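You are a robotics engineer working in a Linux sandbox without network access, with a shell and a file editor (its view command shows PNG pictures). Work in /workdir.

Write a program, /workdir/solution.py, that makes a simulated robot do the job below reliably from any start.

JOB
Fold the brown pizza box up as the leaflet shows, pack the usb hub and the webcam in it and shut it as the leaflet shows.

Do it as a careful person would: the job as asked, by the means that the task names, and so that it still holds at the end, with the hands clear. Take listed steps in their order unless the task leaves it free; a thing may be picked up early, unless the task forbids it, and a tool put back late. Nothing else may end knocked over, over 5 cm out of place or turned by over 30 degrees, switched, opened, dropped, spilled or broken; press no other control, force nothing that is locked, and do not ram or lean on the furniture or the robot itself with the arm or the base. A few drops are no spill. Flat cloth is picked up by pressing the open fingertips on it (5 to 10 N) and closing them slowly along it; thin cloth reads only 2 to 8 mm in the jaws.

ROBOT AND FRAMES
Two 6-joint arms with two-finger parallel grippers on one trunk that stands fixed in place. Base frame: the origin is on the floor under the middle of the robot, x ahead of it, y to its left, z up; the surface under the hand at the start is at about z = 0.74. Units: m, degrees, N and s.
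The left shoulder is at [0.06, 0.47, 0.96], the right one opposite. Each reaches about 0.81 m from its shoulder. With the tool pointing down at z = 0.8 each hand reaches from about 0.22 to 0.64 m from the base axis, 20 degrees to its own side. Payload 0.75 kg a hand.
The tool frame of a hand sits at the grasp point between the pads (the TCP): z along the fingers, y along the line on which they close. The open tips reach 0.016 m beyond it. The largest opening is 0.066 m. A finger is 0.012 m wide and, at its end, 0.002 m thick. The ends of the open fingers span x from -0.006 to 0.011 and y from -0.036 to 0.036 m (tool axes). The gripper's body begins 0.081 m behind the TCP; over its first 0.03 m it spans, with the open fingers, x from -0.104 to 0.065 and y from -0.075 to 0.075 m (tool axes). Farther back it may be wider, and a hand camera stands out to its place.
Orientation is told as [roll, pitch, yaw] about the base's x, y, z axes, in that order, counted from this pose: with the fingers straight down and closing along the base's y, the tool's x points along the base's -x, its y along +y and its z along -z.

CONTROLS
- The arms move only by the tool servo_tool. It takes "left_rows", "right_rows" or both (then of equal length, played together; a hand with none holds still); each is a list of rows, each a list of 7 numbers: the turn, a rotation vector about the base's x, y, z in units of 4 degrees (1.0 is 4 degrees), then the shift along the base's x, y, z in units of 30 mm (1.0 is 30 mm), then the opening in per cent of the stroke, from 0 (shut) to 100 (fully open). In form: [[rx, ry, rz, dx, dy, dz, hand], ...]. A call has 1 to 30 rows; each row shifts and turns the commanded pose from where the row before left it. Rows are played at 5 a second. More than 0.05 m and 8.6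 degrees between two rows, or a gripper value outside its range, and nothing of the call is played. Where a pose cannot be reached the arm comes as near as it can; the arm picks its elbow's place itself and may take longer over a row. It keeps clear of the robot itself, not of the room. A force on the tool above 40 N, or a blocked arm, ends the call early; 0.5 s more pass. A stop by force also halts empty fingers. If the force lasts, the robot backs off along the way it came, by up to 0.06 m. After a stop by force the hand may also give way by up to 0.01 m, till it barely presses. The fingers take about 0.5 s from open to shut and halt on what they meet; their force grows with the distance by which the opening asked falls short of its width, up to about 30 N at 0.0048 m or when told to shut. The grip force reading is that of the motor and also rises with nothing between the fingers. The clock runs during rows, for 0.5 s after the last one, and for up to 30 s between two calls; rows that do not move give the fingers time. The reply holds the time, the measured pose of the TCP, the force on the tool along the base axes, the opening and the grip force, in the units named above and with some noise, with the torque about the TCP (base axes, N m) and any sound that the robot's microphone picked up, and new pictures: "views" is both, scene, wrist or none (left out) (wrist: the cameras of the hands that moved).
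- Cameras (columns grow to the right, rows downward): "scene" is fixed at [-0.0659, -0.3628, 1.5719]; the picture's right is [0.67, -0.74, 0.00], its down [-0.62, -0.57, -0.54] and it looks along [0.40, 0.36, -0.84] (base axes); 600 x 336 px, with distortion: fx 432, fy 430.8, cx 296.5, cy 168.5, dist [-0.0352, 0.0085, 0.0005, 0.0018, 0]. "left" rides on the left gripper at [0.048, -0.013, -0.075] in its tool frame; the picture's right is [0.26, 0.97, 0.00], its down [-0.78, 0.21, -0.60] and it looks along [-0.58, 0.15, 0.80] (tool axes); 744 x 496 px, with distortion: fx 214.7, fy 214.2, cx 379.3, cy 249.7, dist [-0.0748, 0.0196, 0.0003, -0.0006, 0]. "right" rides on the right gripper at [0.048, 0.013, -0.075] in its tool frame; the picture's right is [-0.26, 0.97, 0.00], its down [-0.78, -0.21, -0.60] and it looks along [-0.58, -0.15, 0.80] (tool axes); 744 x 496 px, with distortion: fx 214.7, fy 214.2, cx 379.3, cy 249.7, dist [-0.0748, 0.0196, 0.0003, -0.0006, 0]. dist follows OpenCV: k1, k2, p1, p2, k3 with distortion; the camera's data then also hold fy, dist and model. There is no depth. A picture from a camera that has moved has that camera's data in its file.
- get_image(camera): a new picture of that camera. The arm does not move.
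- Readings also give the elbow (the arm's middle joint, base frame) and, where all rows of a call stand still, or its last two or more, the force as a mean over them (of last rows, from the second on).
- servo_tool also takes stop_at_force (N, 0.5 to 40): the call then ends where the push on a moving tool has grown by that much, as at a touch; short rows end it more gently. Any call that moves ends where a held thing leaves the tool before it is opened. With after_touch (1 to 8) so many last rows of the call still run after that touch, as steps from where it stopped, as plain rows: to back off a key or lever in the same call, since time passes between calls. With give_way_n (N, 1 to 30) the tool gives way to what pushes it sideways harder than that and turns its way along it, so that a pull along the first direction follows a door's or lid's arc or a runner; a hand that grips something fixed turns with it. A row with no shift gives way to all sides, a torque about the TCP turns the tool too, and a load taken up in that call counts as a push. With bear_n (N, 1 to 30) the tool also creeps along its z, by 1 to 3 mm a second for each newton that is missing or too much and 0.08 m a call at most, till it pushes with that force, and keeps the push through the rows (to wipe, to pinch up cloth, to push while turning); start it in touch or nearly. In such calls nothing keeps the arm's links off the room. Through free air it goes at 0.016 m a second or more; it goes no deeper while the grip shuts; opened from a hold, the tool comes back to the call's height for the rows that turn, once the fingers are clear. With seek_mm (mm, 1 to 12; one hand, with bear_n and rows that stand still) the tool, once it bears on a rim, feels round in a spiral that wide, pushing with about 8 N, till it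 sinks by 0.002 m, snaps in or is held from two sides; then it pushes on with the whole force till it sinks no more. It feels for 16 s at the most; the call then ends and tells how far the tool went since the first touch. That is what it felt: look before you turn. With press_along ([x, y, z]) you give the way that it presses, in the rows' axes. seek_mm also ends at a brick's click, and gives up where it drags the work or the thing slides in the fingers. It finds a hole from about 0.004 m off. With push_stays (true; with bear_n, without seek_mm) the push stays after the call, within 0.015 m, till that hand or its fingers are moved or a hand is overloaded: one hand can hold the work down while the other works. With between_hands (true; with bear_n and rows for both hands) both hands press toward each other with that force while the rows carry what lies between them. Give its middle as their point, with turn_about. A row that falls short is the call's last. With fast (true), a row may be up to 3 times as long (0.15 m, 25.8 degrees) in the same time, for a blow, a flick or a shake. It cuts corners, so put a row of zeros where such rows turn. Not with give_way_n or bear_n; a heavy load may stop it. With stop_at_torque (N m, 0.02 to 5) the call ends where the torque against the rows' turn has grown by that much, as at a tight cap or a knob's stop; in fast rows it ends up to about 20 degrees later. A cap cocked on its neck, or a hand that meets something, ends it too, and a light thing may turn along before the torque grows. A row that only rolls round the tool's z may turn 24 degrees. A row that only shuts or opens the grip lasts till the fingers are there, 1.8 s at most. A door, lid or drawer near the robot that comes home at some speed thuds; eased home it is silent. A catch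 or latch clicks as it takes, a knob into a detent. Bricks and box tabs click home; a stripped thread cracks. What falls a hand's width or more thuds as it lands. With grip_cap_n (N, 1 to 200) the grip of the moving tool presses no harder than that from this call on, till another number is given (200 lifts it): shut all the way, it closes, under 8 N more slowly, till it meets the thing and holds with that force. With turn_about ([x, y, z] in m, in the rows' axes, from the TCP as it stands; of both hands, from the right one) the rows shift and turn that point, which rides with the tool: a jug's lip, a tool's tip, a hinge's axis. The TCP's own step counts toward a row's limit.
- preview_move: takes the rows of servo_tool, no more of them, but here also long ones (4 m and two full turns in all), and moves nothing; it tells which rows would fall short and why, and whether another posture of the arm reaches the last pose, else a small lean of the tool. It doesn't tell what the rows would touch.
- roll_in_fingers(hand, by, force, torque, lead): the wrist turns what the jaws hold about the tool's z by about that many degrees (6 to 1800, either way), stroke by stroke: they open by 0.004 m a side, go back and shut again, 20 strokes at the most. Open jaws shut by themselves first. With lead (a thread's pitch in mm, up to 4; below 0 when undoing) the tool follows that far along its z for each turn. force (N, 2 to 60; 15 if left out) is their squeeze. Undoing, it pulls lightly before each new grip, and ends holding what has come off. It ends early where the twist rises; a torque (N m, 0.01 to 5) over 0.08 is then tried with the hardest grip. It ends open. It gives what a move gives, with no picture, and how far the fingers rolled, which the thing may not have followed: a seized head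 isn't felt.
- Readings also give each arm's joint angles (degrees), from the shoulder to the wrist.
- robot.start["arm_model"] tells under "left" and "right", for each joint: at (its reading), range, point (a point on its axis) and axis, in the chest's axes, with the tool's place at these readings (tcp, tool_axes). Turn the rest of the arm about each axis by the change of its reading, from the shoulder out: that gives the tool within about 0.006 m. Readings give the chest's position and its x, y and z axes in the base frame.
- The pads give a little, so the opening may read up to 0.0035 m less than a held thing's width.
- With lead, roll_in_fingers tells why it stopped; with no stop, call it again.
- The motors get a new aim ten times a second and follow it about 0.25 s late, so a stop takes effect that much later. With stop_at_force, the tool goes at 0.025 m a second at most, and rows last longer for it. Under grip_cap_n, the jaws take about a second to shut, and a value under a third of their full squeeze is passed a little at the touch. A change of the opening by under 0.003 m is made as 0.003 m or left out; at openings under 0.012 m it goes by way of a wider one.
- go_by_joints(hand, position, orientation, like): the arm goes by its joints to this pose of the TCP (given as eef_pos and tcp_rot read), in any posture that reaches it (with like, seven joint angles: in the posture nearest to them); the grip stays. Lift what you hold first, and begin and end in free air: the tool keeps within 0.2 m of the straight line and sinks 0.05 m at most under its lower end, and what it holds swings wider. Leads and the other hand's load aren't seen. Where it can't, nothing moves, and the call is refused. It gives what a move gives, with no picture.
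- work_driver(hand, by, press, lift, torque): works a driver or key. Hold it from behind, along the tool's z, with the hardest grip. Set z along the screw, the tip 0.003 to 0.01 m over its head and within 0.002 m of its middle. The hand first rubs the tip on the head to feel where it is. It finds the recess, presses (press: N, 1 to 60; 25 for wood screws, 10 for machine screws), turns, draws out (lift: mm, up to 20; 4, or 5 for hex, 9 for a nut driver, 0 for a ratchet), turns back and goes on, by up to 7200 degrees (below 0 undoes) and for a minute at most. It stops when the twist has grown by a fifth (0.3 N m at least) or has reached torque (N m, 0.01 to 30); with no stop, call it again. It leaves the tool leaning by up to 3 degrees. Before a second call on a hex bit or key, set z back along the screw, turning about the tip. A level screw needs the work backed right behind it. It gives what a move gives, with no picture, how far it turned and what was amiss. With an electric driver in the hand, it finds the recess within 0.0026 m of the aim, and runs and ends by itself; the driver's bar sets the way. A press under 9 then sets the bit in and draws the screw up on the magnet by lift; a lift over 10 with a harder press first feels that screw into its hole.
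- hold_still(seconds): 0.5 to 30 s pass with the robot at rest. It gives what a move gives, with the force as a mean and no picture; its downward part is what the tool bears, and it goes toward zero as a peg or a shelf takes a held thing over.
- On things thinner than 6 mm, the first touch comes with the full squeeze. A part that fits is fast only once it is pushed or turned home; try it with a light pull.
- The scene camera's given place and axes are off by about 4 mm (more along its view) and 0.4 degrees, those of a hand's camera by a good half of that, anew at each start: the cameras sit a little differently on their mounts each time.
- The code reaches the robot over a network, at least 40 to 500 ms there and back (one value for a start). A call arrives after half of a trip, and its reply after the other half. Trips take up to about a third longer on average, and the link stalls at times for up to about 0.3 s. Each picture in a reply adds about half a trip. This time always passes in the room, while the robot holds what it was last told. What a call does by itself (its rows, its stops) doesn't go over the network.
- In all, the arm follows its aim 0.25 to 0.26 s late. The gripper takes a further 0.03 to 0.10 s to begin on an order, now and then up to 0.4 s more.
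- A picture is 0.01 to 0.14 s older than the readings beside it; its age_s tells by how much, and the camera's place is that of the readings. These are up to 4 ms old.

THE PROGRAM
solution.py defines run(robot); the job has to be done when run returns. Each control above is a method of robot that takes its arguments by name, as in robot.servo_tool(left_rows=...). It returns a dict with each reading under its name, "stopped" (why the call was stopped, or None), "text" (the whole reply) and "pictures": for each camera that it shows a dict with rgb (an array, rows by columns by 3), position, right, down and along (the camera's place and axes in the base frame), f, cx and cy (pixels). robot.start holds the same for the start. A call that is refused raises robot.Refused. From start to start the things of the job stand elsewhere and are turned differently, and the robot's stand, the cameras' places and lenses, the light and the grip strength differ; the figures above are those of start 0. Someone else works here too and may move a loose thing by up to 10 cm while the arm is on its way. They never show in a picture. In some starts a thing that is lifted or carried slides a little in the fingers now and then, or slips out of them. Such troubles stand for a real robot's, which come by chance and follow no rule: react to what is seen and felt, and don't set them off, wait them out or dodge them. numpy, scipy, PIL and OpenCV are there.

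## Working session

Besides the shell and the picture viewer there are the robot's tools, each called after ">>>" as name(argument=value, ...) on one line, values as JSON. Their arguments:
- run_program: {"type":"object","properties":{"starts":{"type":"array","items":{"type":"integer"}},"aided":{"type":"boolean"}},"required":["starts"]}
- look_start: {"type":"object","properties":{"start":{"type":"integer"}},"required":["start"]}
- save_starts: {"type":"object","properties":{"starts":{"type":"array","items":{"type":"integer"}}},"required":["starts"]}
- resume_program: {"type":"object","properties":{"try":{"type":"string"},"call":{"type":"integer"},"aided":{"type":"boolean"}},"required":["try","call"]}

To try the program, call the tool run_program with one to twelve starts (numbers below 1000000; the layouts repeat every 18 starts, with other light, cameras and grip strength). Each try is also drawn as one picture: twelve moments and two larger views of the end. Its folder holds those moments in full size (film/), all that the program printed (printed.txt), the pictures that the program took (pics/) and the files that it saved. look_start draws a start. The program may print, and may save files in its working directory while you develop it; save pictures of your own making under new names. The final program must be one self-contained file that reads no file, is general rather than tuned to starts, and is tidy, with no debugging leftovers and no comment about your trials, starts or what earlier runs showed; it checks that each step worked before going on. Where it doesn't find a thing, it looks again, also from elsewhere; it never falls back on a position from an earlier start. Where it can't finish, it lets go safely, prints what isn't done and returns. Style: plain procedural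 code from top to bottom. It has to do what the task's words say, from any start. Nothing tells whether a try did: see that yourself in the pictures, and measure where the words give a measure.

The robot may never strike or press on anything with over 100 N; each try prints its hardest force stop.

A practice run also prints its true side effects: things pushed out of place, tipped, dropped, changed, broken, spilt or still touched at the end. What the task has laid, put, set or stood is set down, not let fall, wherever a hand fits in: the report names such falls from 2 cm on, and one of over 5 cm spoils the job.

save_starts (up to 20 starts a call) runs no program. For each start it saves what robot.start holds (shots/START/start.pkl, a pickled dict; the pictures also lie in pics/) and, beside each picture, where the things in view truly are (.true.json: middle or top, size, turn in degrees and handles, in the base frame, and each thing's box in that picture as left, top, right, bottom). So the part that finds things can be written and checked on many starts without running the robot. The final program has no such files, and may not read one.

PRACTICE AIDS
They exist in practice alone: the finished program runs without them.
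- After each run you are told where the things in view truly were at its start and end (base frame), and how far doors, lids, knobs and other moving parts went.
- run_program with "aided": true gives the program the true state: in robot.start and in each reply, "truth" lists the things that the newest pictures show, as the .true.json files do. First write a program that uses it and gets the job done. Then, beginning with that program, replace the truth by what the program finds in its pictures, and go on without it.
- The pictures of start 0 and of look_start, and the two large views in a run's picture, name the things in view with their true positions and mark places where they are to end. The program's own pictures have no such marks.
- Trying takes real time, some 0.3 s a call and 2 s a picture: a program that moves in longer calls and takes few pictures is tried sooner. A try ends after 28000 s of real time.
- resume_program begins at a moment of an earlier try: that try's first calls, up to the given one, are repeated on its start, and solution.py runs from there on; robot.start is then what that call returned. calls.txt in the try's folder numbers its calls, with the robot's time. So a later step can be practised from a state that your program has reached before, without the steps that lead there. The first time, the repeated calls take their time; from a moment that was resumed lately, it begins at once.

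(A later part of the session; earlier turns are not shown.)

```bash
cd /workdir/dev; cat move.py steps.py
```

```text
FRICTION = np.radians([0.15, 0.72, 0.32, 0.18, 0.25, 0.18])
STIFFNESS = np.array([50.0, 230.0, 200.0, 40.0, 150.0, 30.0])
TIP = np.array([0.004, 0.0, 0.016])
STROKE = 0.066


class Trouble(Exception):
    """A step could not be done."""


class Robot:
    """The link to the robot, its last reply, and for each hand what it was last told."""
    link, reply = None, None
    arms, command, aim, way, bias, grip, force = {}, {}, {}, {}, {}, {}, {}


def read_pose(hand, reply):
    return np.array(reply[hand + '_eef_pos'], float), from_angles(*reply[hand + '_tcp_rot'])


def read_joints(hand, reply):
    return Robot.arms[hand].solve(*read_pose(hand, reply), np.radians(reply[hand + '_joint angles'])[JOINTS])[0]


def connect(robot):
    Robot.link, Robot.reply = robot, robot.start
    for hand in HANDS:
        Robot.arms[hand] = Arm(robot.start, hand)
        Robot.grip[hand] = min(100.0, 100 * robot.start[hand + '_gripper_width'] / STROKE)
        Robot.bias[hand] = np.zeros(6)
        resync(hand)


def resync(hand):
    Robot.command[hand] = read_pose(hand, Robot.reply)
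    Robot.aim[hand] = read_joints(hand, Robot.reply)
    Robot.way[hand], Robot.force[hand] = np.zeros(6), np.zeros(3)


def tip_now(hand):
    """The point between the fingertips' ends and the tool's axes, as they truly are."""
    p, R, _ = true_tool(hand, read_joints(hand, Robot.reply))
    return p + R @ TIP, R


def joints_for(hand, tip, R, q):
    """Joint readings near q that truly put the fingertips at this pose, and how far (m) they miss it."""
    arm, e = Robot.arms[hand], World.x[ERRORS[hand]]
    stand = from_rotvec(e[6:9])
    p = arm.points[1] + stand.T @ (tip - R @ TIP - arm.points[1] - e[9:12] - e[21:24])
    q, miss = arm.solve(p, stand.T @ from_rotvec(-e[18:21]) @ R, q + e[:6])
    return q - e[:6], miss


def aimed_tip(hand):
    p, R, _ = true_tool(hand, Robot.aim[hand])
    return p + R @ TIP, R


def commands_along(hand, path):
    """Poses to command for a list of (joints, force on the work, opening); each joint is led by its friction and its load."""
    arm, poses = Robot.arms[hand], []
    for q, force, grip in path:
        Robot.way[hand] = np.clip(Robot.way[hand] + (q - Robot.aim[hand]) / np.radians(0.15), -1, 1)
        load = arm.forward(q)[2][:3].T @ force / STIFFNESS
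        poses.append((*arm.forward(q + Robot.way[hand] * FRICTION - Robot.bias[hand] + load)[:2], grip))
        Robot.aim[hand], Robot.force[hand], Robot.grip[hand] = q, force, grip
    return poses


def row_to(hand, p, R, grip):
    """The row that takes the commanded pose toward this one, as far as one row may."""
    shift, swing = p - Robot.command[hand][0], rotvec(R @ Robot.command[hand][1].T)
    share = 1 / max(1, np.linalg.norm(shift) / 0.048, np.linalg.norm(swing) / 0.147)
    Robot.command[hand] = Robot.command[hand][0] + share * shift, from_rotvec(share * swing) @ Robot.command[hand][1]
    return [float(v) for v in (*np.degrees(share * swing) / 4, *share * shift / 0.03, grip)]


def play(paths, views=None, **options):
    """Plays a path for one hand or for both. It goes on where only the card has left the jaws; any other stop is trouble."""
    total = max(len(path) for path in paths.values())
    poses = {hand: commands_along(hand, path + path[-1:] * (total - len(path))) for hand, path in paths.items()}
    done = 0
    while done < total:
        count = math.ceil((total - done) / math.ceil((total - done) / 30))
        call = {hand + '_rows': [row_to(hand, *target) for target in poses[hand][done:done + count]] for hand in paths}
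        if views and done + count == total:
            call['views'] = views
        Robot.reply = Robot.link.servo_tool(**call, **options)
        trace(paths, call)
        stop = Robot.reply['stopped'] or ''
        if 'left the tool' in stop:
            for hand in paths:
                Robot.command[hand] = read_pose(hand, Robot.reply)
            count = max(1, min(int(re.search(r'row (\d+)', stop)[1]) - 1, total - done - 1))
        elif stop or 'out of reach' in Robot.reply['text']:
            for hand in paths:
                resync(hand)
            raise Trouble('a move was cut short: %s' % (stop or 'out of reach'))
        done += count


def line(hand, stations, speed=0.06):
    """A path through stations: dicts with any of tip, axes, force, grip, rows and speed.

    Its stretches are straight; those to a station with 'swing' are straight in the joints."""
    q, force, grip = Robot.aim[hand], Robot.force[hand], Robot.grip[hand]
    p, R, _ = true_tool(hand, q)
    tip, path = p + R @ TIP, []
    for station in stations:
        to_R = station.get('axes', R)
        to_tip = np.array(station.get('tip', tip), float) - station.get('back', 0) * to_R[:, 2] + station.get('shift', 0)
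        to_force, grip = np.array(station.get('force', force), float), station.get('grip', grip)
        swing = rotvec(to_R @ R.T)
        if station.get('swing'):
            goal = posture_for(hand, to_tip, to_R)
            if goal is None:
                raise Trouble('the %s hand cannot reach %s' % (hand, np.round(to_tip, 3)))
            count = math.ceil(max(np.linalg.norm(to_tip - tip) / 0.03, np.linalg.norm(swing) / 0.11, np.abs(goal - q).max() / 0.13, 1))
            path += [(q + (goal - q) * k / count, to_force, grip) for k in range(1, count + 1)]
            q = goal
        else:
            length = max(np.linalg.norm(to_tip - tip), 0.2 * np.linalg.norm(swing))
            count = max(station.get('rows', 1), math.ceil(length / station.get('speed', speed) * 5))
            for t in np.arange(1, count + 1) / count:
                q, miss = joints_for(hand, tip + t * (to_tip - tip), from_rotvec(t * swing) @ R, q)
                if miss > 0.002 or q[4] < math.radians(8):
                    raise Trouble('the %s hand cannot reach %s' % (hand, np.round(to_tip, 3)))
                path.append((q, force + t * (to_force - force), grip))
        tip, R, force = to_tip, to_R, to_force
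    return path


def go(hand, stations, speed=0.06, **options):
    play({hand: line(hand, stations, speed)}, **options)


def go_both(left, right, **options):
    """Moves both hands together, a row for each station."""
    play({'left': line('left', left, 1), 'right': line('right', right, 1)}, **options)


def posture_for(hand, tip, R):
    """Joint readings for a pose with the elbow up and the wrist bent the usual way, or None."""
    arm = Robot.arms[hand]
    wrist = tip - 0.216 * R[:, 2] - arm.points[1]
    q = np.array([math.atan2(wrist[1], wrist[0]) * arm.axes[0, 2], 0.4, 1.7, 0.0, 0.0, 0.0])
    for _ in range(8):
        _, _, J, points = arm.forward(q)
        levers = np.cross(J[3:, :3].T, points[4] - points[:3]).T
        q[:3] += np.clip(np.linalg.lstsq(levers, wrist + arm.points[1] - points[4], rcond=None)[0], -0.4, 0.4)
    _, straight, J, _ = arm.forward(q)
    local = straight.T @ R
    sense = np.sign(J[3:, 3:].T @ straight).T
    roll, bend, twist = Rot.from_matrix(local).as_euler('ZYZ')
    q[3:] = roll * sense[2, 0], bend * sense[1, 1], twist * sense[2, 2]
    q, miss = joints_for(hand, tip, R, np.clip(q, arm.limits[:, 0], arm.limits[:, 1]))
    return q if miss < 0.001 and q[4] > math.radians(12) else None


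def learn_bias(hand):
    """After a free move, takes what the joints lack of their aim into the next commands."""
    Robot.bias[hand] = Robot.bias[hand] + (read_joints(hand, Robot.reply) - Robot.aim[hand])
    Robot.aim[hand] = read_joints(hand, Robot.reply)


def settle(hand, station, within=0.0015, tries=2):
    """Corrects a hand in free air till its fingertips are at this station."""
    for _ in range(tries):
        learn_bias(hand)
        if np.linalg.norm(tip_now(hand)[0] - station['tip'] + station.get('back', 0) * station['axes'][:, 2]) < within:
            return
        go(hand, [station])
    learn_bias(hand)


def look(*cameras, reaches=(16, 10, 6, 4, 3, 3)):
    """Takes new pictures, where the last reply has none, and fits the estimate to them."""
    views = []
    for name in cameras:
        if name not in Robot.reply.get('pictures', {}):
            Robot.reply = dict(Robot.reply, pictures=dict(Robot.reply.get('pictures', {}), **Robot.link.get_image(camera=name)['pictures']))
        if name in HANDS:
            rest = slice(ERRORS[name].start + 18, ERRORS[name].stop)
            doubt(rest, HAND_SPREAD[18:], 0)
        views.append(prepare(name, Robot.reply))
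    result = fit(views, reaches)
    shown(views, result)
    return views


def axes_of(pointing, camera_side):
    """Tool axes with the fingers along pointing and the hand's camera toward camera_side."""
    z = np.asarray(pointing, float) / np.linalg.norm(pointing)
    y = np.cross(z, camera_side)
    y /= np.linalg.norm(y)
    return np.array([np.cross(y, z), y, z]).T


def box_axes():
    return turn((0, 0, 1), World.x[2])


def at(x, y, z):
    """A point given in mm from the middle of the box's floor on the table, in the base frame."""
    return np.array([World.x[0], World.x[1], TABLE]) + box_axes() @ (x, y, z) / 1000


def pose(x, y, z, lean=(0, 0), mount=(0, -1), finger=None, gap=66, **more):
    """A station in the box's frame: mm, degrees of lean toward X and Y, and the side of the hand's mount.

    With finger, the place is that of the fingertip on that side, at an opening of gap mm."""
    B = box_axes()
    R = axes_of(-B @ (*np.tan(np.radians(lean)), 1), -B @ (*mount, 0))
    tip = at(x, y, z)
    if finger is not None:
        tip = tip - np.sign(R[:, 1] @ B @ (*finger, 0)) * R[:, 1] * gap / 2000
    if 'force' in more:
        more['force'] = B @ more['force']
    return dict(tip=tip, axes=R, **more)


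NO_FORCE = np.zeros(3)
DRAG = 9.0
Robot.press = {}
SIDE = {'left': 1, 'right': -1}
PARK = {'left': ((0.30, 0.46, 0.97), (0.4, -1, 0)), 'right': ((0.32, -0.25, 0.95), (0.4, 1, 0))}


def approach(hand, station, grip, back=0.07, **options):
    """Swings a hand to a place on the line of this station's fingers, short of it."""
    go(hand, [dict(station, swing=True, back=back, grip=grip, force=NO_FORCE)], **options)
    learn_bias(hand)


def withdraw(hand, back=0.08, **options):
    go(hand, [dict(force=NO_FORCE, rows=2), dict(back=0.015, speed=0.05), dict(back=back - 0.015)], 0.12, **options)
    learn_bias(hand)


def park(hand):
    tip, mount = PARK[hand]
    approach(hand, dict(tip=tip, axes=axes_of((0, 0, -1), -np.array(mount))), 100, back=0)


def press_for(hand, force):
    """The downward push to command so that a hand which has just come down on something bears on it with this force."""
    return float(np.clip(0.75 * (force + DRAG - Robot.reply[hand + '_contact_force'][2]), -8, 8) - Robot.force[hand][2])


def hold_down(hand, x, y, lean, mount=None, back=0.07):
    """Presses the blank onto the table with both fingertips."""
    def spot():
        return pose(x, y, 4.5, (0, lean), (0, mount or -SIDE[hand]))
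    approach(hand, spot(), 90, back, views='wrist')
    peek(hand)
    go(hand, [dict(spot(), back=0.012, speed=0.1), spot(), dict(force=(0, 0, -12), rows=3)], 0.04)
    Robot.press[hand] = press_for(hand, 13)


def slide(hand, goal, brace=(0, 0)):
    """Slides the blank to this x, y and yaw with a hand that holds it down, and then braces it with a force along the table."""
    press = np.array([0, 0, -Robot.press[hand]])
    for _ in range(3):
        (tip, R), start = aimed_tip(hand), World.x[BOX].copy()
        change = np.asarray(goal) - start
        if np.linalg.norm(change[:2]) < 0.005 and abs(change[2]) < 3:
            break
        way, stations = np.r_[change[:2], 0] / max(np.linalg.norm(change[:2]), 0.01), []
        for t in (0.02, 0.25, 0.5, 0.75, 1):
            swing, middle = turn((0, 0, 1), t * change[2]), np.r_[start[:2], 0]
            stations.append(dict(tip=middle + np.r_[t * change[:2], 0] + swing @ (tip - middle), axes=swing @ R, force=press + 4.5 * way))
        go(hand, stations + [dict(rows=2)], 0.05, views='wrist')
        World.x[BOX] = goal
        peek(hand)
    lag = (tip_now(hand)[0] - aimed_tip(hand)[0]) * (1, 1, 0)
    go(hand, [dict(shift=lag, force=press + box_axes() @ (*brace, -6), rows=3)])


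def shift_blank(*goal):
    hold_down('left', 0, 45, 10)
    slide('left', goal)
    withdraw('left')


def opening(hand):
    return Robot.reply[hand + '_gripper_width'] * 1000


def fingertip(hand, side):
    """Where the fingertip on this side of a hand is."""
    tip, R = tip_now(hand)
    return tip + R[:, 1] * np.sign(R[:, 1] @ side) * opening(hand) / 2000


# A crease's place for the fingers, the way to its panel's edge, the panel's width and the side for the hand's mount.
CREASES = {'side+': ((81.5, 50), (1, 0), 51, (0, 1)), 'side-': ((-81.5, 50), (-1, 0), 51, (0, 1)),
           'wing+': ((77, 245), (1, 0), 43, (0, 1)), 'wing-': ((-77, 245), (-1, 0), 43, (0, 1)),
           'flap': ((0, 286.2), (0, 1), 42.3, (1, 0)), 'inner': ((0, -139.3), (0, -1), 48.7, (1, 0))}


def straddle(hinge, inboard, tilt, gap, **more):
    """The inner fingertip on the card so many mm short of a crease, and the hand leaning away from the outer one."""
    place, way, _, mount = CREASES[hinge]
    way = np.array(way)
    return pose(*(place - (inboard - 0.1 * max(tilt, 0)) * way), 3, -tilt * way, mount, -way, gap, **more)


def pry(hand, hinge):
    """Starts a fold: the inner fingertip pins the card by the crease, the outer one nips the panel's edge, and the hand rolls."""
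    place, way, width, _ = CREASES[hinge]
    out, inboard, top = box_axes() @ (*way, 0), 8.5, 27 if hinge == 'inner' else 24
    go(hand, [straddle(hinge, inboard, -3, 66, back=0.012, speed=0.1, grip=100)])
    learn_bias(hand)
    stations = []
    for _ in range(3):
        go(hand, stations + [straddle(hinge, inboard, -3, 66, back=0.008, speed=0.08), straddle(hinge, inboard, -3, 66, speed=0.04),
                             dict(force=(0, 0, -12), rows=3)])
        landed = (at(*place, 3) - fingertip(hand, -out)) @ out * 1000
        if abs(landed - 8.5) < 3.5:
            break
        inboard -= 0.8 * (landed - 8.5)
        stations = [dict(force=NO_FORCE, rows=2), dict(back=0.008)]
    meet, press = width + landed, max(11, press_for(hand, 12))
    stations = [straddle(hinge, inboard, -3, gap, grip=(gap - 1) / 0.66) for gap in np.arange(meet, 63.5, 6)[::-1]]
    go(hand, [dict(force=(0, 0, -press))] + stations, grip_cap_n=200)
    go(hand, [dict(grip=(meet - 13) / 0.66), dict(rows=2)], grip_cap_n=8)
    print('     landed %.1f press %.0f meet %.1f opening %.1f' % (landed, press, meet, opening(hand)))
    go(hand, [straddle(hinge, inboard, tilt, opening(hand)) for tilt in np.linspace(0, top, 7)] + [dict(rows=2)], 0.12)
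    print('     after %.1f' % opening(hand))
    gaps = np.linspace(opening(hand), 66, 4)
    stations = [straddle(hinge, inboard, top, gap, grip=last / 0.66, force=(0, 0, 4 - press)) for gap, last in zip([*gaps[1:], 66], gaps)]
    stations += [straddle(hinge, inboard, tilt, 66) for tilt in np.linspace(top, 0, 5)[1:]]
    go(hand, stations + [dict(force=NO_FORCE, rows=2), dict(back=0.012), dict(back=0.04, speed=0.1)], 0.16, grip_cap_n=200, views='wrist')


def panel_station(hinge, angle, below, push=(0, 0), **more):
    """The outer fingertip so many mm below a panel's edge; push is along the panel and square to it."""
    place, way, width, mount = CREASES[hinge]
    a, out, up = math.radians(angle), np.array([*way, 0]), np.array([0, 0, 1])
    along, square = math.cos(a) * out + math.sin(a) * up, math.cos(a) * up - math.sin(a) * out
    tip = (*place, 1.5) + width * along - 1.5 * square - below * (along if angle > 90 else up)
    lean = out[:2] * np.interp(angle, (20, 70), (8, 0)) + (0, np.interp(angle, (70, 120), (0, 0 if 'side' in hinge else 12)))
    gap = float(np.interp(angle, (70, 120), (66, 66 if 'side' in hinge else 30)))
    return pose(*tip, lean, mount, way, gap, grip=gap / 0.66, force=push[1] * square - push[0] * along, **more)


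def lift_panel(hinge):
    """The outer pad bears on the raised edge of a panel and lifts it past the angle where it could slip."""
    _, way, width, _ = CREASES[hinge]
    rest = fold(hinge)
    below = min(width * math.sin(math.radians(rest)) - 0.5, 12)
    start = panel_station(hinge, rest, below, shift=0.006 * box_axes() @ (*way, 0))
    arc = [panel_station(hinge, a, below, (np.interp(a, (35, 70), (7, 2)), np.interp(a, (rest, rest + 12), (0, 2.5))))
           for a in np.arange(rest + 3, 72, 4)]
    go('left', [dict(start, back=0.015, speed=0.08), start, dict(rows=1), panel_station(hinge, rest, below, (7, 0), rows=5), dict(rows=1)] + arc,
       0.04, views='wrist')


def stand_up(hinge, most):
    """Folds a panel up from the table and on to this angle, far beyond square, for it springs back."""
    place, way, _, _ = CREASES[hinge]
    out = box_axes() @ (*way, 0)
    approach('left', straddle(hinge, 8.5, -3, 66), 100, views='wrist')
    peek('left')
    for _ in range(7):
        if fold(hinge) < 3:
            pry('left', hinge); peek('left', **{hinge: 8})
            continue
        lift_panel(hinge); peek('left', **{hinge: 65})
        if fold(hinge) > 45:
            break
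        go('left', [dict(force=NO_FORCE, rows=2), dict(back=0.03)], views='wrist'); learn_bias('left'); peek('left')
    arc = [panel_station(hinge, a, np.interp(a, (110, 140), (12, 8)), (0, 2.5)) for a in range(75, most - 8, 6)]
    go('left', arc + [panel_station(hinge, most - 6, 8, (0, 8 if 'side' in hinge else 2.5), rows=3)], 0.05)
    for _ in range(6):
        offset = fingertip('left', out) - at(*place, 1.5)
        angle = math.degrees(math.atan2(offset[2], offset @ out)) % 360 + 2.3
        print('     angle %.1f' % angle)
        if angle > most - 1.5:
            break
        go('left', [dict(force=Robot.force['left'] - (0, 0, np.clip(0.6 * (most - angle), 1.5, 4)), rows=2), dict(rows=2)])
    if 'side' in hinge:
        go('left', [dict(force=Robot.force['left'] + (0, 0, 4), rows=2)])
    Robot.reply = Robot.link.hold_still(seconds=10); spy('left', hinge)
    go('left', [panel_station(hinge, a, 12) for a in range(most - 5, 60, -10)] + [dict(back=0.05)], 0.06, views='wrist')
    learn_bias('left')
    peek('left', **{hinge: 0.647 * (most - 12)})


EAR_LEAN = {-1: -28, 1: 12}


def ear_station(ear, angle, radius=44, **more):
    """The outer fingertip low down on its arc round an ear's crease; toward the end the jaws shut and the hand leans inward."""
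    s, e = (1 if '+' in ear else -1), (1 if ear[0] == 'b' else -1)
    a, b = math.radians(87), math.radians(angle)
    up, inward, onward = np.array([s * math.cos(a), 0, math.sin(a)]), np.array([-s * math.sin(a), 0, math.cos(a)]), np.array([0, e, 0])
    behind = math.sin(b) * onward - math.cos(b) * inward
    tip = (s * 81.5, e * 78.1, 1.5) + 14 * up + radius * (math.cos(b) * onward + math.sin(b) * inward) + (2 + 5 * math.sin(b)) * behind
    gap, lean = float(np.interp(angle, (0, 80, 102, 130), (66, 28, 28, 0))), float(np.interp(angle, (110, 160), (0, 24)))
    return pose(*tip, (-s * lean, EAR_LEAN[e]), (0, 1), (s, 0), gap, grip=gap / 0.66, **more)


def tuck_ear(hand, ear, most=162):
    """Pushes an ear round its crease and far beyond square, for it springs back; then sets its side wall upright again."""
    s, e = (1 if '+' in ear else -1), (1 if ear[0] == 'b' else -1)
    start = fold(ear) - 18
    approach(hand, ear_station(ear, start), 100, back=0.06, views='wrist')
    peek(hand)
    arc = [ear_station(ear, angle) for angle in [*np.arange(start, most, 11), most]]
    go(hand, arc + [dict(rows=2)], 0.06, views='wrist'); peek(hand)
    stations = [ear_station(ear, angle) for angle in range(most - 15, 55, -15)] + [dict(back=0.06)]
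    nudge = [pose(s * x, e * 50, z, (0, EAR_LEAN[e]), (0, 1), (s, 0), 50, grip=50 / 0.66) for x, z in ((100, 65), (100, 36), (79, 36), (94, 36), (94, 70))]
    go(hand, stations + nudge, 0.08, views='wrist')
    learn_bias(hand)
    peek(hand, **{ear: 83})


def on_chain(front, curl, radius):
    """A point (Y, Z) on the outer face of the inner wall, for a front wall and a roll folded by these angles."""
    f, m, c = np.radians([front, front + curl / 2, front + curl])
    return (np.array([-81.5, 1.5]) + 51.1 * np.array([-math.cos(f), math.sin(f)]) + 6.7 * np.array([-math.cos(m), math.sin(m)])
            + radius * np.array([-math.cos(c), math.sin(c)]) - 1.5 * np.array([math.sin(c), math.cos(c)]))


def front_station(point, lean, gap, finger, **more):
    """The right hand with its near (-1) or far (+1) fingertip at a point (Y, Z) before the front wall."""
    return pose(10, *point, (0, -lean), (1, 0), (0, finger), gap, grip=gap / 0.66, **more)


def raise_front():
    """Lifts the front wall, with its roll in line, on the ramp of the near finger's pad."""
    curl, ramp = fold('top') + fold('inner'), np.array([-math.sin(math.radians(35)), math.cos(math.radians(35))])
    edge = on_chain(fold('front'), curl, 48.7)
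    slack = (edge[1] - 2.5) / ramp[1]
    start = front_station(edge - slack * ramp - (10, 0), 30, 46, -1)
    approach('right', start, start['grip'], back=0.03)
    path = [front_station(on_chain(f, curl + 0.3 * f, 48.7) - slack * ramp + (2, 0), 30, 46, -1) for f in range(0, 81, 8)]
    go('right', [start] + path, 0.05, views='wrist')
    peek('right', front=80, top=15, inner=15)
    go('right', path[:4:-1] + [dict(shift=box_axes() @ (0, -0.025, 0)), dict(back=0.03)], 0.08, views='wrist')
    learn_bias('right')
    peek('right', front=40, top=4, inner=10)


def roll_station(curl, front):
    """The far fingertip on the inner wall, and from a curl of 60 degrees on the near one behind the front wall."""
    point, lean = on_chain(front, curl, 42), float(np.interp(curl, (60, 100, 150), (35, 24, 0)))
    behind = np.interp(curl, (50, 85, 130), (-98, -88, -85))
    push = (0, 0, -4 * max(0, math.sin(math.radians(curl))))
    return front_station(point, lean, min(66, (point[0] - behind) / math.cos(math.radians(lean))), 1, force=push)


def roll_front():
    """The far fingertip rolls the inner wall over and down, while the near finger backs the front wall."""
    front, curl = fold('front'), fold('top') + fold('inner')
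    start = front_station(on_chain(front, curl, 40) - (22, 0), 35, 0, 1)
    approach('right', start, 0, back=0.04)
    stations = [start] + [front_station(on_chain(front + t * (88 - front), curl + t * (40 - curl), 40), 35, 0, 1) for t in np.linspace(0, 1, 7)[:-1]]
    for curl in range(40, 161, 10):
        stations.append(roll_station(curl, 89))
        if curl in (100, 130, 160):
            go('right', stations, 0.05, views='wrist'); peek('right'); stations = []
    go('right', [dict(front_station((-78, 11), 0, 0, 1), force=NO_FORCE, rows=3), dict(rows=3)], 0.04, views='wrist'); peek('right')
    go('right', [dict(grip=50, rows=2), dict(back=0.07)], 0.08, views='wrist')
    learn_bias('right')
    peek('right', front=90, top=90, inner=90)


def wall_station(height=20, **more):
    return pose(10, -78, height, (0, 0), (1, 0), **more)


def grab_wall():
    """The right hand takes the tray by its rolled front wall."""
    approach('right', wall_station(), 60, back=0.065, views='wrist')
    peek('right')
    go('right', [wall_station(back=0.04, speed=0.1), wall_station(), dict(grip=0), dict(rows=2)], 0.06, grip_cap_n=20)


def free_wall():
    go('right', [dict(force=NO_FORCE, rows=2), dict(grip=50, rows=2), dict(back=0.08)], 0.08, grip_cap_n=200)
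    learn_bias('right')


def carry(goal):
    """Slides the tray to this x, y and yaw by its front wall."""
    for _ in range(3):
        (tip, R), start = aimed_tip('right'), World.x[BOX].copy()
        change = np.asarray(goal) - start
        if np.linalg.norm(change[:2]) < 0.005 and abs(change[2]) < 3:
            break
        swing, middle = turn((0, 0, 1), change[2]), np.r_[start[:2], 0]
        go('right', [dict(tip=middle + np.r_[change[:2], 0] + swing @ (tip - middle), axes=swing @ R, force=NO_FORCE), dict(rows=2)], 0.06, views='wrist')
        World.x[BOX] = goal
        peek('right')


def press_roll():
    """Presses the rolled wall's top down, and so holds the box."""
    def spot():
        return pose(0, -75, 55, (0, -28), (0, 1))
    approach('right', spot(), 90, back=0.04, views='wrist')
    peek('right')
    go('right', [dict(spot(), back=0.008, speed=0.1), spot(), dict(force=(0, 0, -18), rows=4)], 0.04, views='wrist'); peek('right')


def back_ears():
    withdraw('left', 0.1)
    press_roll()
    tuck_ear('left', 'bear+')
    tuck_ear('left', 'bear-')
```

```bash
cd /workdir/dev; cat t9.py
```

```text
def step(name):
    if name == 'far':
        stand_up('left', 'side+', 85, 20)
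    if name == 'near':
        shift_blank(0.387, 0.095, 3)
        stand_up('left', 'side-', 85, 20)
    if name == 'hold':
        withdraw('right')
        hold_down('left', -15, 55, 42)
        slide('left', (0.355, 0.095, -3))
    if name == 'ears':
        tuck_ear('right', 'fear+'); tuck_ear('right', 'fear-')
    if name in globals():
        globals()[name]()
    if name == 'lift':
        approach('right', straddle('inner', 8.5, -3, 66), 100, views='wrist'); peek('right'); pry('right', 'inner'); peek('right', inner=5)
    if name == 'raise':
        raise_front()
    if name == 'roll':
        roll_front()
    checkpoint(name)

def rest(robot):
    Dbg.quiet = True
    for name in STEPS.split():
        step(name)
STEPS = 'pry_flap raise_lid over pack over2 p1 s1 p2 s2 p3 lower tuck close'

def spy(hand, hinge):
    if hasattr(Dbg, 'dry'): return
    Robot.link.get_image(camera=hand)
    print('   spy w %.1f gf %.0f Fz %.0f' % (opening(hand), Robot.reply[hand + '_gripper_force'], Robot.reply[hand + '_contact_force'][2]), Dbg.truth.get(hinge))

def far2():
    hold_down('right', -10, -63, -41)
    slide('right', (0.345, 0.095, -3), (3, 0))
    stand_up('side+', 149)

def near2():
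    slide('right', (0.39, 0.095, 2), (-3, 0))
    stand_up('side-', 149)

def seat():
    B = box_axes()
    go('right', [dict(force=B @ (0, -10, 0), rows=3), dict(rows=2)], grip_cap_n=6, views='wrist'); peek('right')
    go('right', [dict(force=B @ (0, -10, -10), rows=3), dict(rows=2)], views='wrist'); peek('right')
    free_wall()

def over():
    park('left')
    withdraw('right', 0.04)
    grab_wall()
    carry((0.35, 0.015, -2))
    free_wall()

def pack():
    for name, X, guess in (('webcam', -27, (0.286, -0.18, 0, -42)), ('usb hub', 27, (0.35, -0.286, 0, -26))):
        def over_item(t):
            along = turn((0, 0, 1), t[3])[:, 0]
            along = along * np.sign(along @ (t[0] - 0.06, t[1] + 0.47, 0))
            return dict(tip=np.array([t[0], t[1], TABLE + 0.004]), axes=axes_of((0, 0, -1), -along))
        approach('right', over_item(guess), 100, back=0.09, views='wrist')
        if not hasattr(Dbg, 'dry'):
            guess = Dbg.truth[name]; print(name, guess)
        spot = over_item(guess)
        go('right', [dict(spot, back=0.03)], 0.1); learn_bias('right')
        go('right', [spot, dict(rows=1)], 0.05)
        go('right', [dict(grip=0), dict(rows=3)], grip_cap_n=15)
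        print('   held', opening('right'))
        go('right', [dict(back=0.02, speed=0.05), dict(back=0.07)], 0.1)
        place = pose(X, 0, 7, (0, 0), (0, 1))
        go('right', [dict(place, swing=True, back=0.085), dict(place, back=0.015)], 0.08); learn_bias('right')
        go('right', [place, dict(rows=1)], 0.04)
        go('right', [dict(grip=(opening('right') + 12) / 0.66), dict(rows=2), dict(back=0.085)], 0.08, views='wrist', grip_cap_n=200)
        learn_bias('right'); peek('right')
        if not hasattr(Dbg, 'dry'): print(name, fmt(in_box(np.array(Dbg.truth[name][:3]))), Dbg.truth[name][3:])

def over2():
    grab_wall()
    carry((0.34, -0.09, -1))
    free_wall()

def wing1():
    hold_down('right', -22, 173, -26, -1, back=0.1)
    slide('right', (0.34, -0.09, -1), (3, 0))
    stand_up('wing+', 153)

def wing2():
    withdraw('right', 0.03)
    park('left')
    hold_down('right', 22, 173, -26, -1, back=0.03)
    slide('right', (0.372, -0.09, 0), (-3, 0))
    stand_up('wing-', 153)

def flap():
    park('left')
    withdraw('right', 0.03)
    hold_down('right', 0, 160, -26, -1, back=0.03)
    slide('right', (0.372, -0.09, 0), (0, 3))
    stand_up('flap', 165)

def lid_end(back, lid):
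    b, c = np.radians([back, back + lid])
    u = np.array([math.cos(c), math.sin(c)])
    return np.array([81.5, 1.5]) + 51.1 * np.array([math.cos(b), math.sin(b)]) + 153.6 * u, u, np.array([-u[1], u[0]])

def lid_station(back, lid, push=1.0, inset=22, along=0, **more):
    end, u, n = lid_end(back, lid)
    lean = float(np.interp(back + lid, (40, 100, 180), (55, 42, 38)))
    w = math.radians(max(back + lid, 110 - lean))
    side = np.array([-math.cos(math.radians(lean)), math.sin(math.radians(lean))])
    tip = end - 1.5 * n - inset * np.array([math.cos(w), math.sin(w)]) - 4.5 * side * np.clip(3 * side @ n, -1, 1)
    tip[1] = max(tip[1], 7)
    return pose(0, *tip, (0, lean), (0, -1), grip=75, force=(0, *(push * n + along * u)), **more)

def press_top(lean):
    def spot():
        return pose(0, -76, 55, (0, -lean), (0, 1))
    approach('right', spot(), 90, back=0.04, views='wrist')
    peek('right')
    go('right', [dict(spot(), back=0.008, speed=0.1), spot(), dict(force=(0, 0, -14), rows=4)], 0.04, views='wrist'); peek('right')

def wing_grip(back, **more):
    end, u, n = lid_end(back, 0)
    return pose(-75.5, *(end - 88 * u + 24 * n - (0, 5)), (0, -0.25 * back), (0, 1), **more)

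def lift1():
    approach('left', wing_grip(0), 40, back=0.045, views='wrist'); peek('left')
    go('left', [wing_grip(0), dict(grip=0), dict(rows=2)], 0.06, grip_cap_n=5)
    go('left', [wing_grip(b, force=(0, math.cos(b / 57), 1 + math.sin(b / 57))) for b in range(2, 58, 3)] + [dict(rows=5)], 0.06, views='wrist'); peek('left', back=50)
    go('left', [wing_grip(b, force=NO_FORCE) for b in range(54, 29, -3)] + [dict(grip=40, rows=2), dict(back=0.05)], 0.08, views='wrist', grip_cap_n=200); learn_bias('left'); peek('left', back=20)
    if fold('back') < 6: raise Trouble('not lifted')
    go('left', [dict(shift=(0, 0.04, 0.05))], 0.1)
    approach('left', lid_station(fold('back') - 3, 0, 0, shift=box_axes() @ (0, 0.03, 0)), 75, back=0.06, views='wrist'); peek('left')

def flap118():
    hinge, most = 'flap', 116
    go('left', [panel_station(hinge, a, 12, (0, 2.5)) for a in range(75, most + 1, 6)] + [dict(rows=2)], 0.05); spy('left', hinge)
    go('left', [panel_station(hinge, a, 12) for a in range(most - 5, 40, -10)] + [dict(back=0.05)], 0.06, views='wrist')
    learn_bias('left'); peek('left', flap=62)
    park('left')
    go('right', [dict(force=NO_FORCE, rows=2), dict(shift=(0, 0, 0.1))], 0.1)
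    press_top(40)

def lift2():
    b = fold('back')
    go('left', [lid_station(b - 3, 0, 0, shift=box_axes() @ (0, 0.02, 0)), lid_station(b - 3, 0, 0)] + [lid_station(a, 0) for a in np.arange(b, 60, 4)], 0.06, views='wrist'); peek('left', back=60)
    go('left', [lid_station(a, 0) for a in np.arange(62, 91, 4)] + [lid_station(90, a) for a in range(4, 21, 4)], 0.06, views='wrist'); peek('left', back=90, lid=20)
    go('left', [lid_station(90, a, 0.5, np.interp(a, (24, 50), (22, 40))) for a in range(24, 53, 4)], 0.05, views='wrist'); peek('left', lid=56)


def lift2():
    b = fold('back')
    go('left', [lid_station(b - 3, 0, 0, shift=box_axes() @ (0, 0.02, 0)), lid_station(b - 3, 0, 0)] + [lid_station(a, 0) for a in np.arange(b, 91, 4)] + [lid_station(90, 9), dict(rows=15)], 0.06, views='wrist'); peek('left', back=90, lid=9)
    go('left', [lid_station(a, 0, 0) for a in np.arange(85, 30, -6)] + [dict(back=0.04)], 0.08, views='wrist'); learn_bias('left'); peek('left', back=42, lid=0)

def corner_station(back, lid, down=0, forward=0, **more):
    """The left hand astride the lid's crease: one fingertip on the lid and, from about 65 degrees on, the other behind the back wall."""
    end, u, n = lid_end(back, lid)
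    slope = math.radians(max(back + lid, 60))
    front = end - np.interp(lid, (4, 20), (20, 96)) * np.array([math.cos(slope), math.sin(slope)]) - 2.5 * n
    span = np.array([83.5, 40]) - front
    gap, lean = min(66, np.linalg.norm(span)), np.interp(back + lid, (45, 110, 140), (55, 45, 38))
    lean = min(lean, math.degrees(math.atan2(-span[1], span[0]))) if lid > 45 else lean
    return pose(0, *front, (0, lean), (1, 0), (0, -1), gap, grip=gap / 0.66, force=(0, *(down * n - (forward, 0))), **more)

def tuck_station(lid, flap, push, radius=31, **more):
    end, u, n = lid_end(90, lid)
    a = math.radians(90 + lid + flap)
    along, inward = np.array([math.cos(a), math.sin(a)]), np.array([-math.sin(a), math.cos(a)])
    return pose(0, *(end + radius * along - 3 * inward), (0, -50), (0, 1), grip=75, force=(0, *(push * u * -1)), **more)

def lower():
    b = fold('back')
    start = corner_station(b - 8, 0)
    approach('left', start, 100, back=0.05, views='wrist'); peek('left')
    go('left', [start] + [corner_station(a, 0, 1) for a in np.arange(b, 90, 6)] + [corner_station(90, a, 1.5) for a in range(0, 63, 4)] + [dict(rows=2)], 0.05, views='wrist'); peek('left', back=90, lid=60)
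    withdraw('right', 0.05, views='wrist'); peek('right')

def tuck():
    lid, flap = fold('lid'), fold('flap')
    go('right', [tuck_station(lid, flap, 0, back=0.04), tuck_station(lid, flap, 0, back=0.012)], 0.06, views='wrist'); learn_bias('right'); peek('right')
    checkpoint('tuck0')
    lid, flap = fold('lid'), fold('flap')
    go('right', [tuck_station(lid, flap, 0)], 0.04)
    shares = np.linspace(0, 1, 12)
    lids, flaps = lid + (71 - lid) * shares, flap + (106 - flap) * shares
    go_both([corner_station(90, 60, 1, 3.5 * t) for t in shares] + [dict()] * 2, [tuck_station(l, f, 3.5 * t) for l, f, t in zip(lids, flaps, shares)] + [dict()] * 2, views='wrist'); peek('left', 'right', lid=71, flap=106)
    push = 3.5
    for _ in range(3):
        lack = (fingertip('left', box_axes()[:, 1]) - tip_now('right')[0]) @ box_axes()[:, 1] * 1000 - 153
        print('   lack %.1f' % lack)
        if lack < 2: break
        push += lack / 6
        go_both([corner_station(90, 60, 1, push)] * 4, [tuck_station(71, 106, push)] * 4, views='wrist'); peek('left', 'right')
    go_both([corner_station(90, 60 + 17 * t, 1 + t, push) for t in shares] + [dict()] * 2, [tuck_station(71 + 6.5 * t, 106 - 6 * t, push) for t in shares] + [dict()] * 2, views='wrist'); peek('left', 'right', lid=77, flap=100)
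    go_both([corner_station(90, 77 + 5 * t, 2 + 10 * t, push) for t in shares] + [dict()] * 2, [dict()], views='wrist'); peek('left', 'right', lid=80, flap=96)
    go_both([corner_station(90, 82, 12 - 8 * t, push * (1 - t)) for t in shares[::2]], [dict(force=NO_FORCE, rows=4), dict(shift=box_axes() @ (0, -0.03, 0.01), rows=3)], views='wrist'); learn_bias('right'); peek('right')

def close():
    if fold('flap') < 80: raise Trouble('flap is out')
    go('left', [corner_station(90, a, 8) for a in range(83, 93, 2)] + [dict(rows=5)], 0.04, views='wrist'); peek('left', 'right', lid=92, flap=88)
    checkpoint('down')
    go('left', [dict(force=NO_FORCE, rows=2), dict(shift=(0, 0.004, 0.03), grip=100), dict(shift=(0, 0.03, 0.08)), dict(rows=3)], 0.04, views='wrist'); peek('left', 'right')
    Robot.reply = Robot.link.hold_still(seconds=20); peek('right')

def flap_edge(back, lid, flap):
    end, _, _ = lid_end(back, lid)
    a = math.radians(back + lid + flap)
    return end + 42.3 * np.array([math.cos(a), math.sin(a)]) + 1.5 * np.array([math.sin(a), -math.cos(a)])

def pry_flap():
    approach('left', straddle('flap', 8.5, -3, 66), 100, views='wrist'); peek('left')
    for _ in range(5):
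        pry('left', 'flap'); peek('left', flap=7)
        if fold('flap') > 4: break

def raise_lid():
    curl = fold('flap')
    slack = (flap_edge(0, 0, curl)[1] - 2.5) / math.cos(math.radians(35))
    def station(back, away=0):
        lid, ramp = min(9, back), math.radians(max(55, back + min(9, back) + curl))
        tip = flap_edge(back, lid, curl) - np.interp(back, (15, 60), (slack, 22)) * np.array([math.cos(ramp), math.sin(ramp)])
        return pose(0, *(tip + (away - 2, 0)), (0, 30), (1, 0), (0, 1), 46, grip=46 / 0.66)
    approach('left', station(0, 12), 70, back=0.03)
    go('left', [station(0, 12), station(0)] + [station(b) for b in (1, 2, 4, 7, 10, 14)], 0.05, views='wrist'); peek('left', back=14, lid=8)
    go('left', [station(b) for b in range(18, 93, 5)] + [dict(rows=10)], 0.1, views='wrist'); peek('left', back=90, lid=9)
    go('left', [station(b) for b in range(80, 25, -7)] + [dict(shift=box_axes() @ (0, 0.03, -0.005)), dict(back=0.04)], 0.1, views='wrist'); learn_bias('left'); peek('left', back=40, lid=0)

def on_lid(x, y, height):
    """A point given by its place on the flat lid and its height over the lid's mid-plane, and the lid's axes in the base frame."""
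    R, p = (a[NAMES.index('lid')] for a in frames_now())
    return p + R @ (x, y, height) / 1000, R

def crease_axes(hinge):
    """A crease's point for the fingers; the ways out along the flat panel, up from the lid, and along the crease toward the hand."""
    s = 1 if '+' in hinge else -1
    point, R = on_lid(10, 286.2, 0) if hinge == 'flap' else on_lid(77 * s, 250, 0)
    return (point, R[:, 1], R[:, 2], -R[:, 0]) if hinge == 'flap' else (point, s * R[:, 0], R[:, 2], R[:, 1])

def pinch_station(hinge, angle, **more):
    point, out, up, along = crease_axes(hinge)
    a, tilt = math.radians(angle), math.radians(60 if hinge == 'flap' else 28)
    panel = math.cos(a) * out + math.sin(a) * up
    side = math.sin(tilt) * along - math.cos(tilt) * panel
    return dict(tip=point + (0.02 if hinge == 'flap' else 0.028) * panel, axes=axes_of(-math.cos(tilt) * along - math.sin(tilt) * panel, side), **more)

def squeeze_station(hinge, angle, wider=0, **more):
    point, out, up, along = crease_axes(hinge)
    half, tilt = math.radians(90 - angle / 2), math.radians(22)
    middle = math.sin(half) * up - math.cos(half) * out
    gap = min(66, 62 * math.sin(half) + 3 / math.cos(half) + wider)
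    return dict(tip=point + (0.031 * math.cos(half) - 0.0045) * middle, axes=axes_of(math.sin(tilt) * middle - math.cos(tilt) * along, middle), grip=gap / 0.66, **more)

def pinch_over(hinge, most):
    """Pinches a panel of the raised lid and turns it about its crease."""
    approach('left', pinch_station(hinge, fold(hinge)), 70, back=0.055, views='wrist'); peek('left')
    rest = fold(hinge)
    go('left', [pinch_station(hinge, rest, back=0.035)], 0.08); learn_bias('left')
    go('left', [pinch_station(hinge, rest), dict(grip=0, rows=1), dict(rows=1)], 0.06, views='wrist'); peek('left')
    go('left', [pinch_station(hinge, a) for a in np.arange(rest + 6, most + 1, 6)] + [dict(rows=5)], 0.2, views='wrist'); peek('left', **{hinge: most})
    go('left', [pinch_station(hinge, a) for a in np.arange(most - 6, 0.6 * (most - 12), -6)] + [dict(grip=50, rows=2), dict(back=0.055, speed=0.08)], 0.2, views='wrist')
    learn_bias('left'); peek('left', **{hinge: 0.6 * (most - 12)})

def squeeze(hinge, most):
    rest = fold(hinge)
    approach('left', squeeze_station(hinge, rest), 100, back=0.05, views='wrist'); peek('left')
    go('left', [squeeze_station(hinge, rest, 12, speed=0.06)] + [squeeze_station(hinge, a) for a in np.linspace(rest, most, 16)] + [dict(rows=2)], 0.2, views='wrist'); peek('left', **{hinge: most})
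    Robot.reply = Robot.link.hold_still(seconds=10)
    go('left', [squeeze_station(hinge, a, 0.2 * (most - a)) for a in np.linspace(most, 85, 8)] + [dict(back=0.055, speed=0.08)], 0.2, views='wrist')
    learn_bias('left'); peek('left', **{hinge: 0.647 * (most - 12)})

def over():
    withdraw('right', 0.04)
    park('left')
    grab_wall()
    carry((0.35, 0.015, -2))
    free_wall()

def over2():
    grab_wall()
    carry((0.39, -0.07, 0))
    free_wall()
    press_top(40)

def p1(): pinch_over('wing+', 125)
def s1(): squeeze('wing+', 152)
def p2(): go('left', [dict(back=0.05)], 0.1); pinch_over('wing-', 125)
def s2(): squeeze('wing-', 152)
def p3(): go('left', [dict(back=0.05)], 0.1); pinch_over('flap', 115)
```

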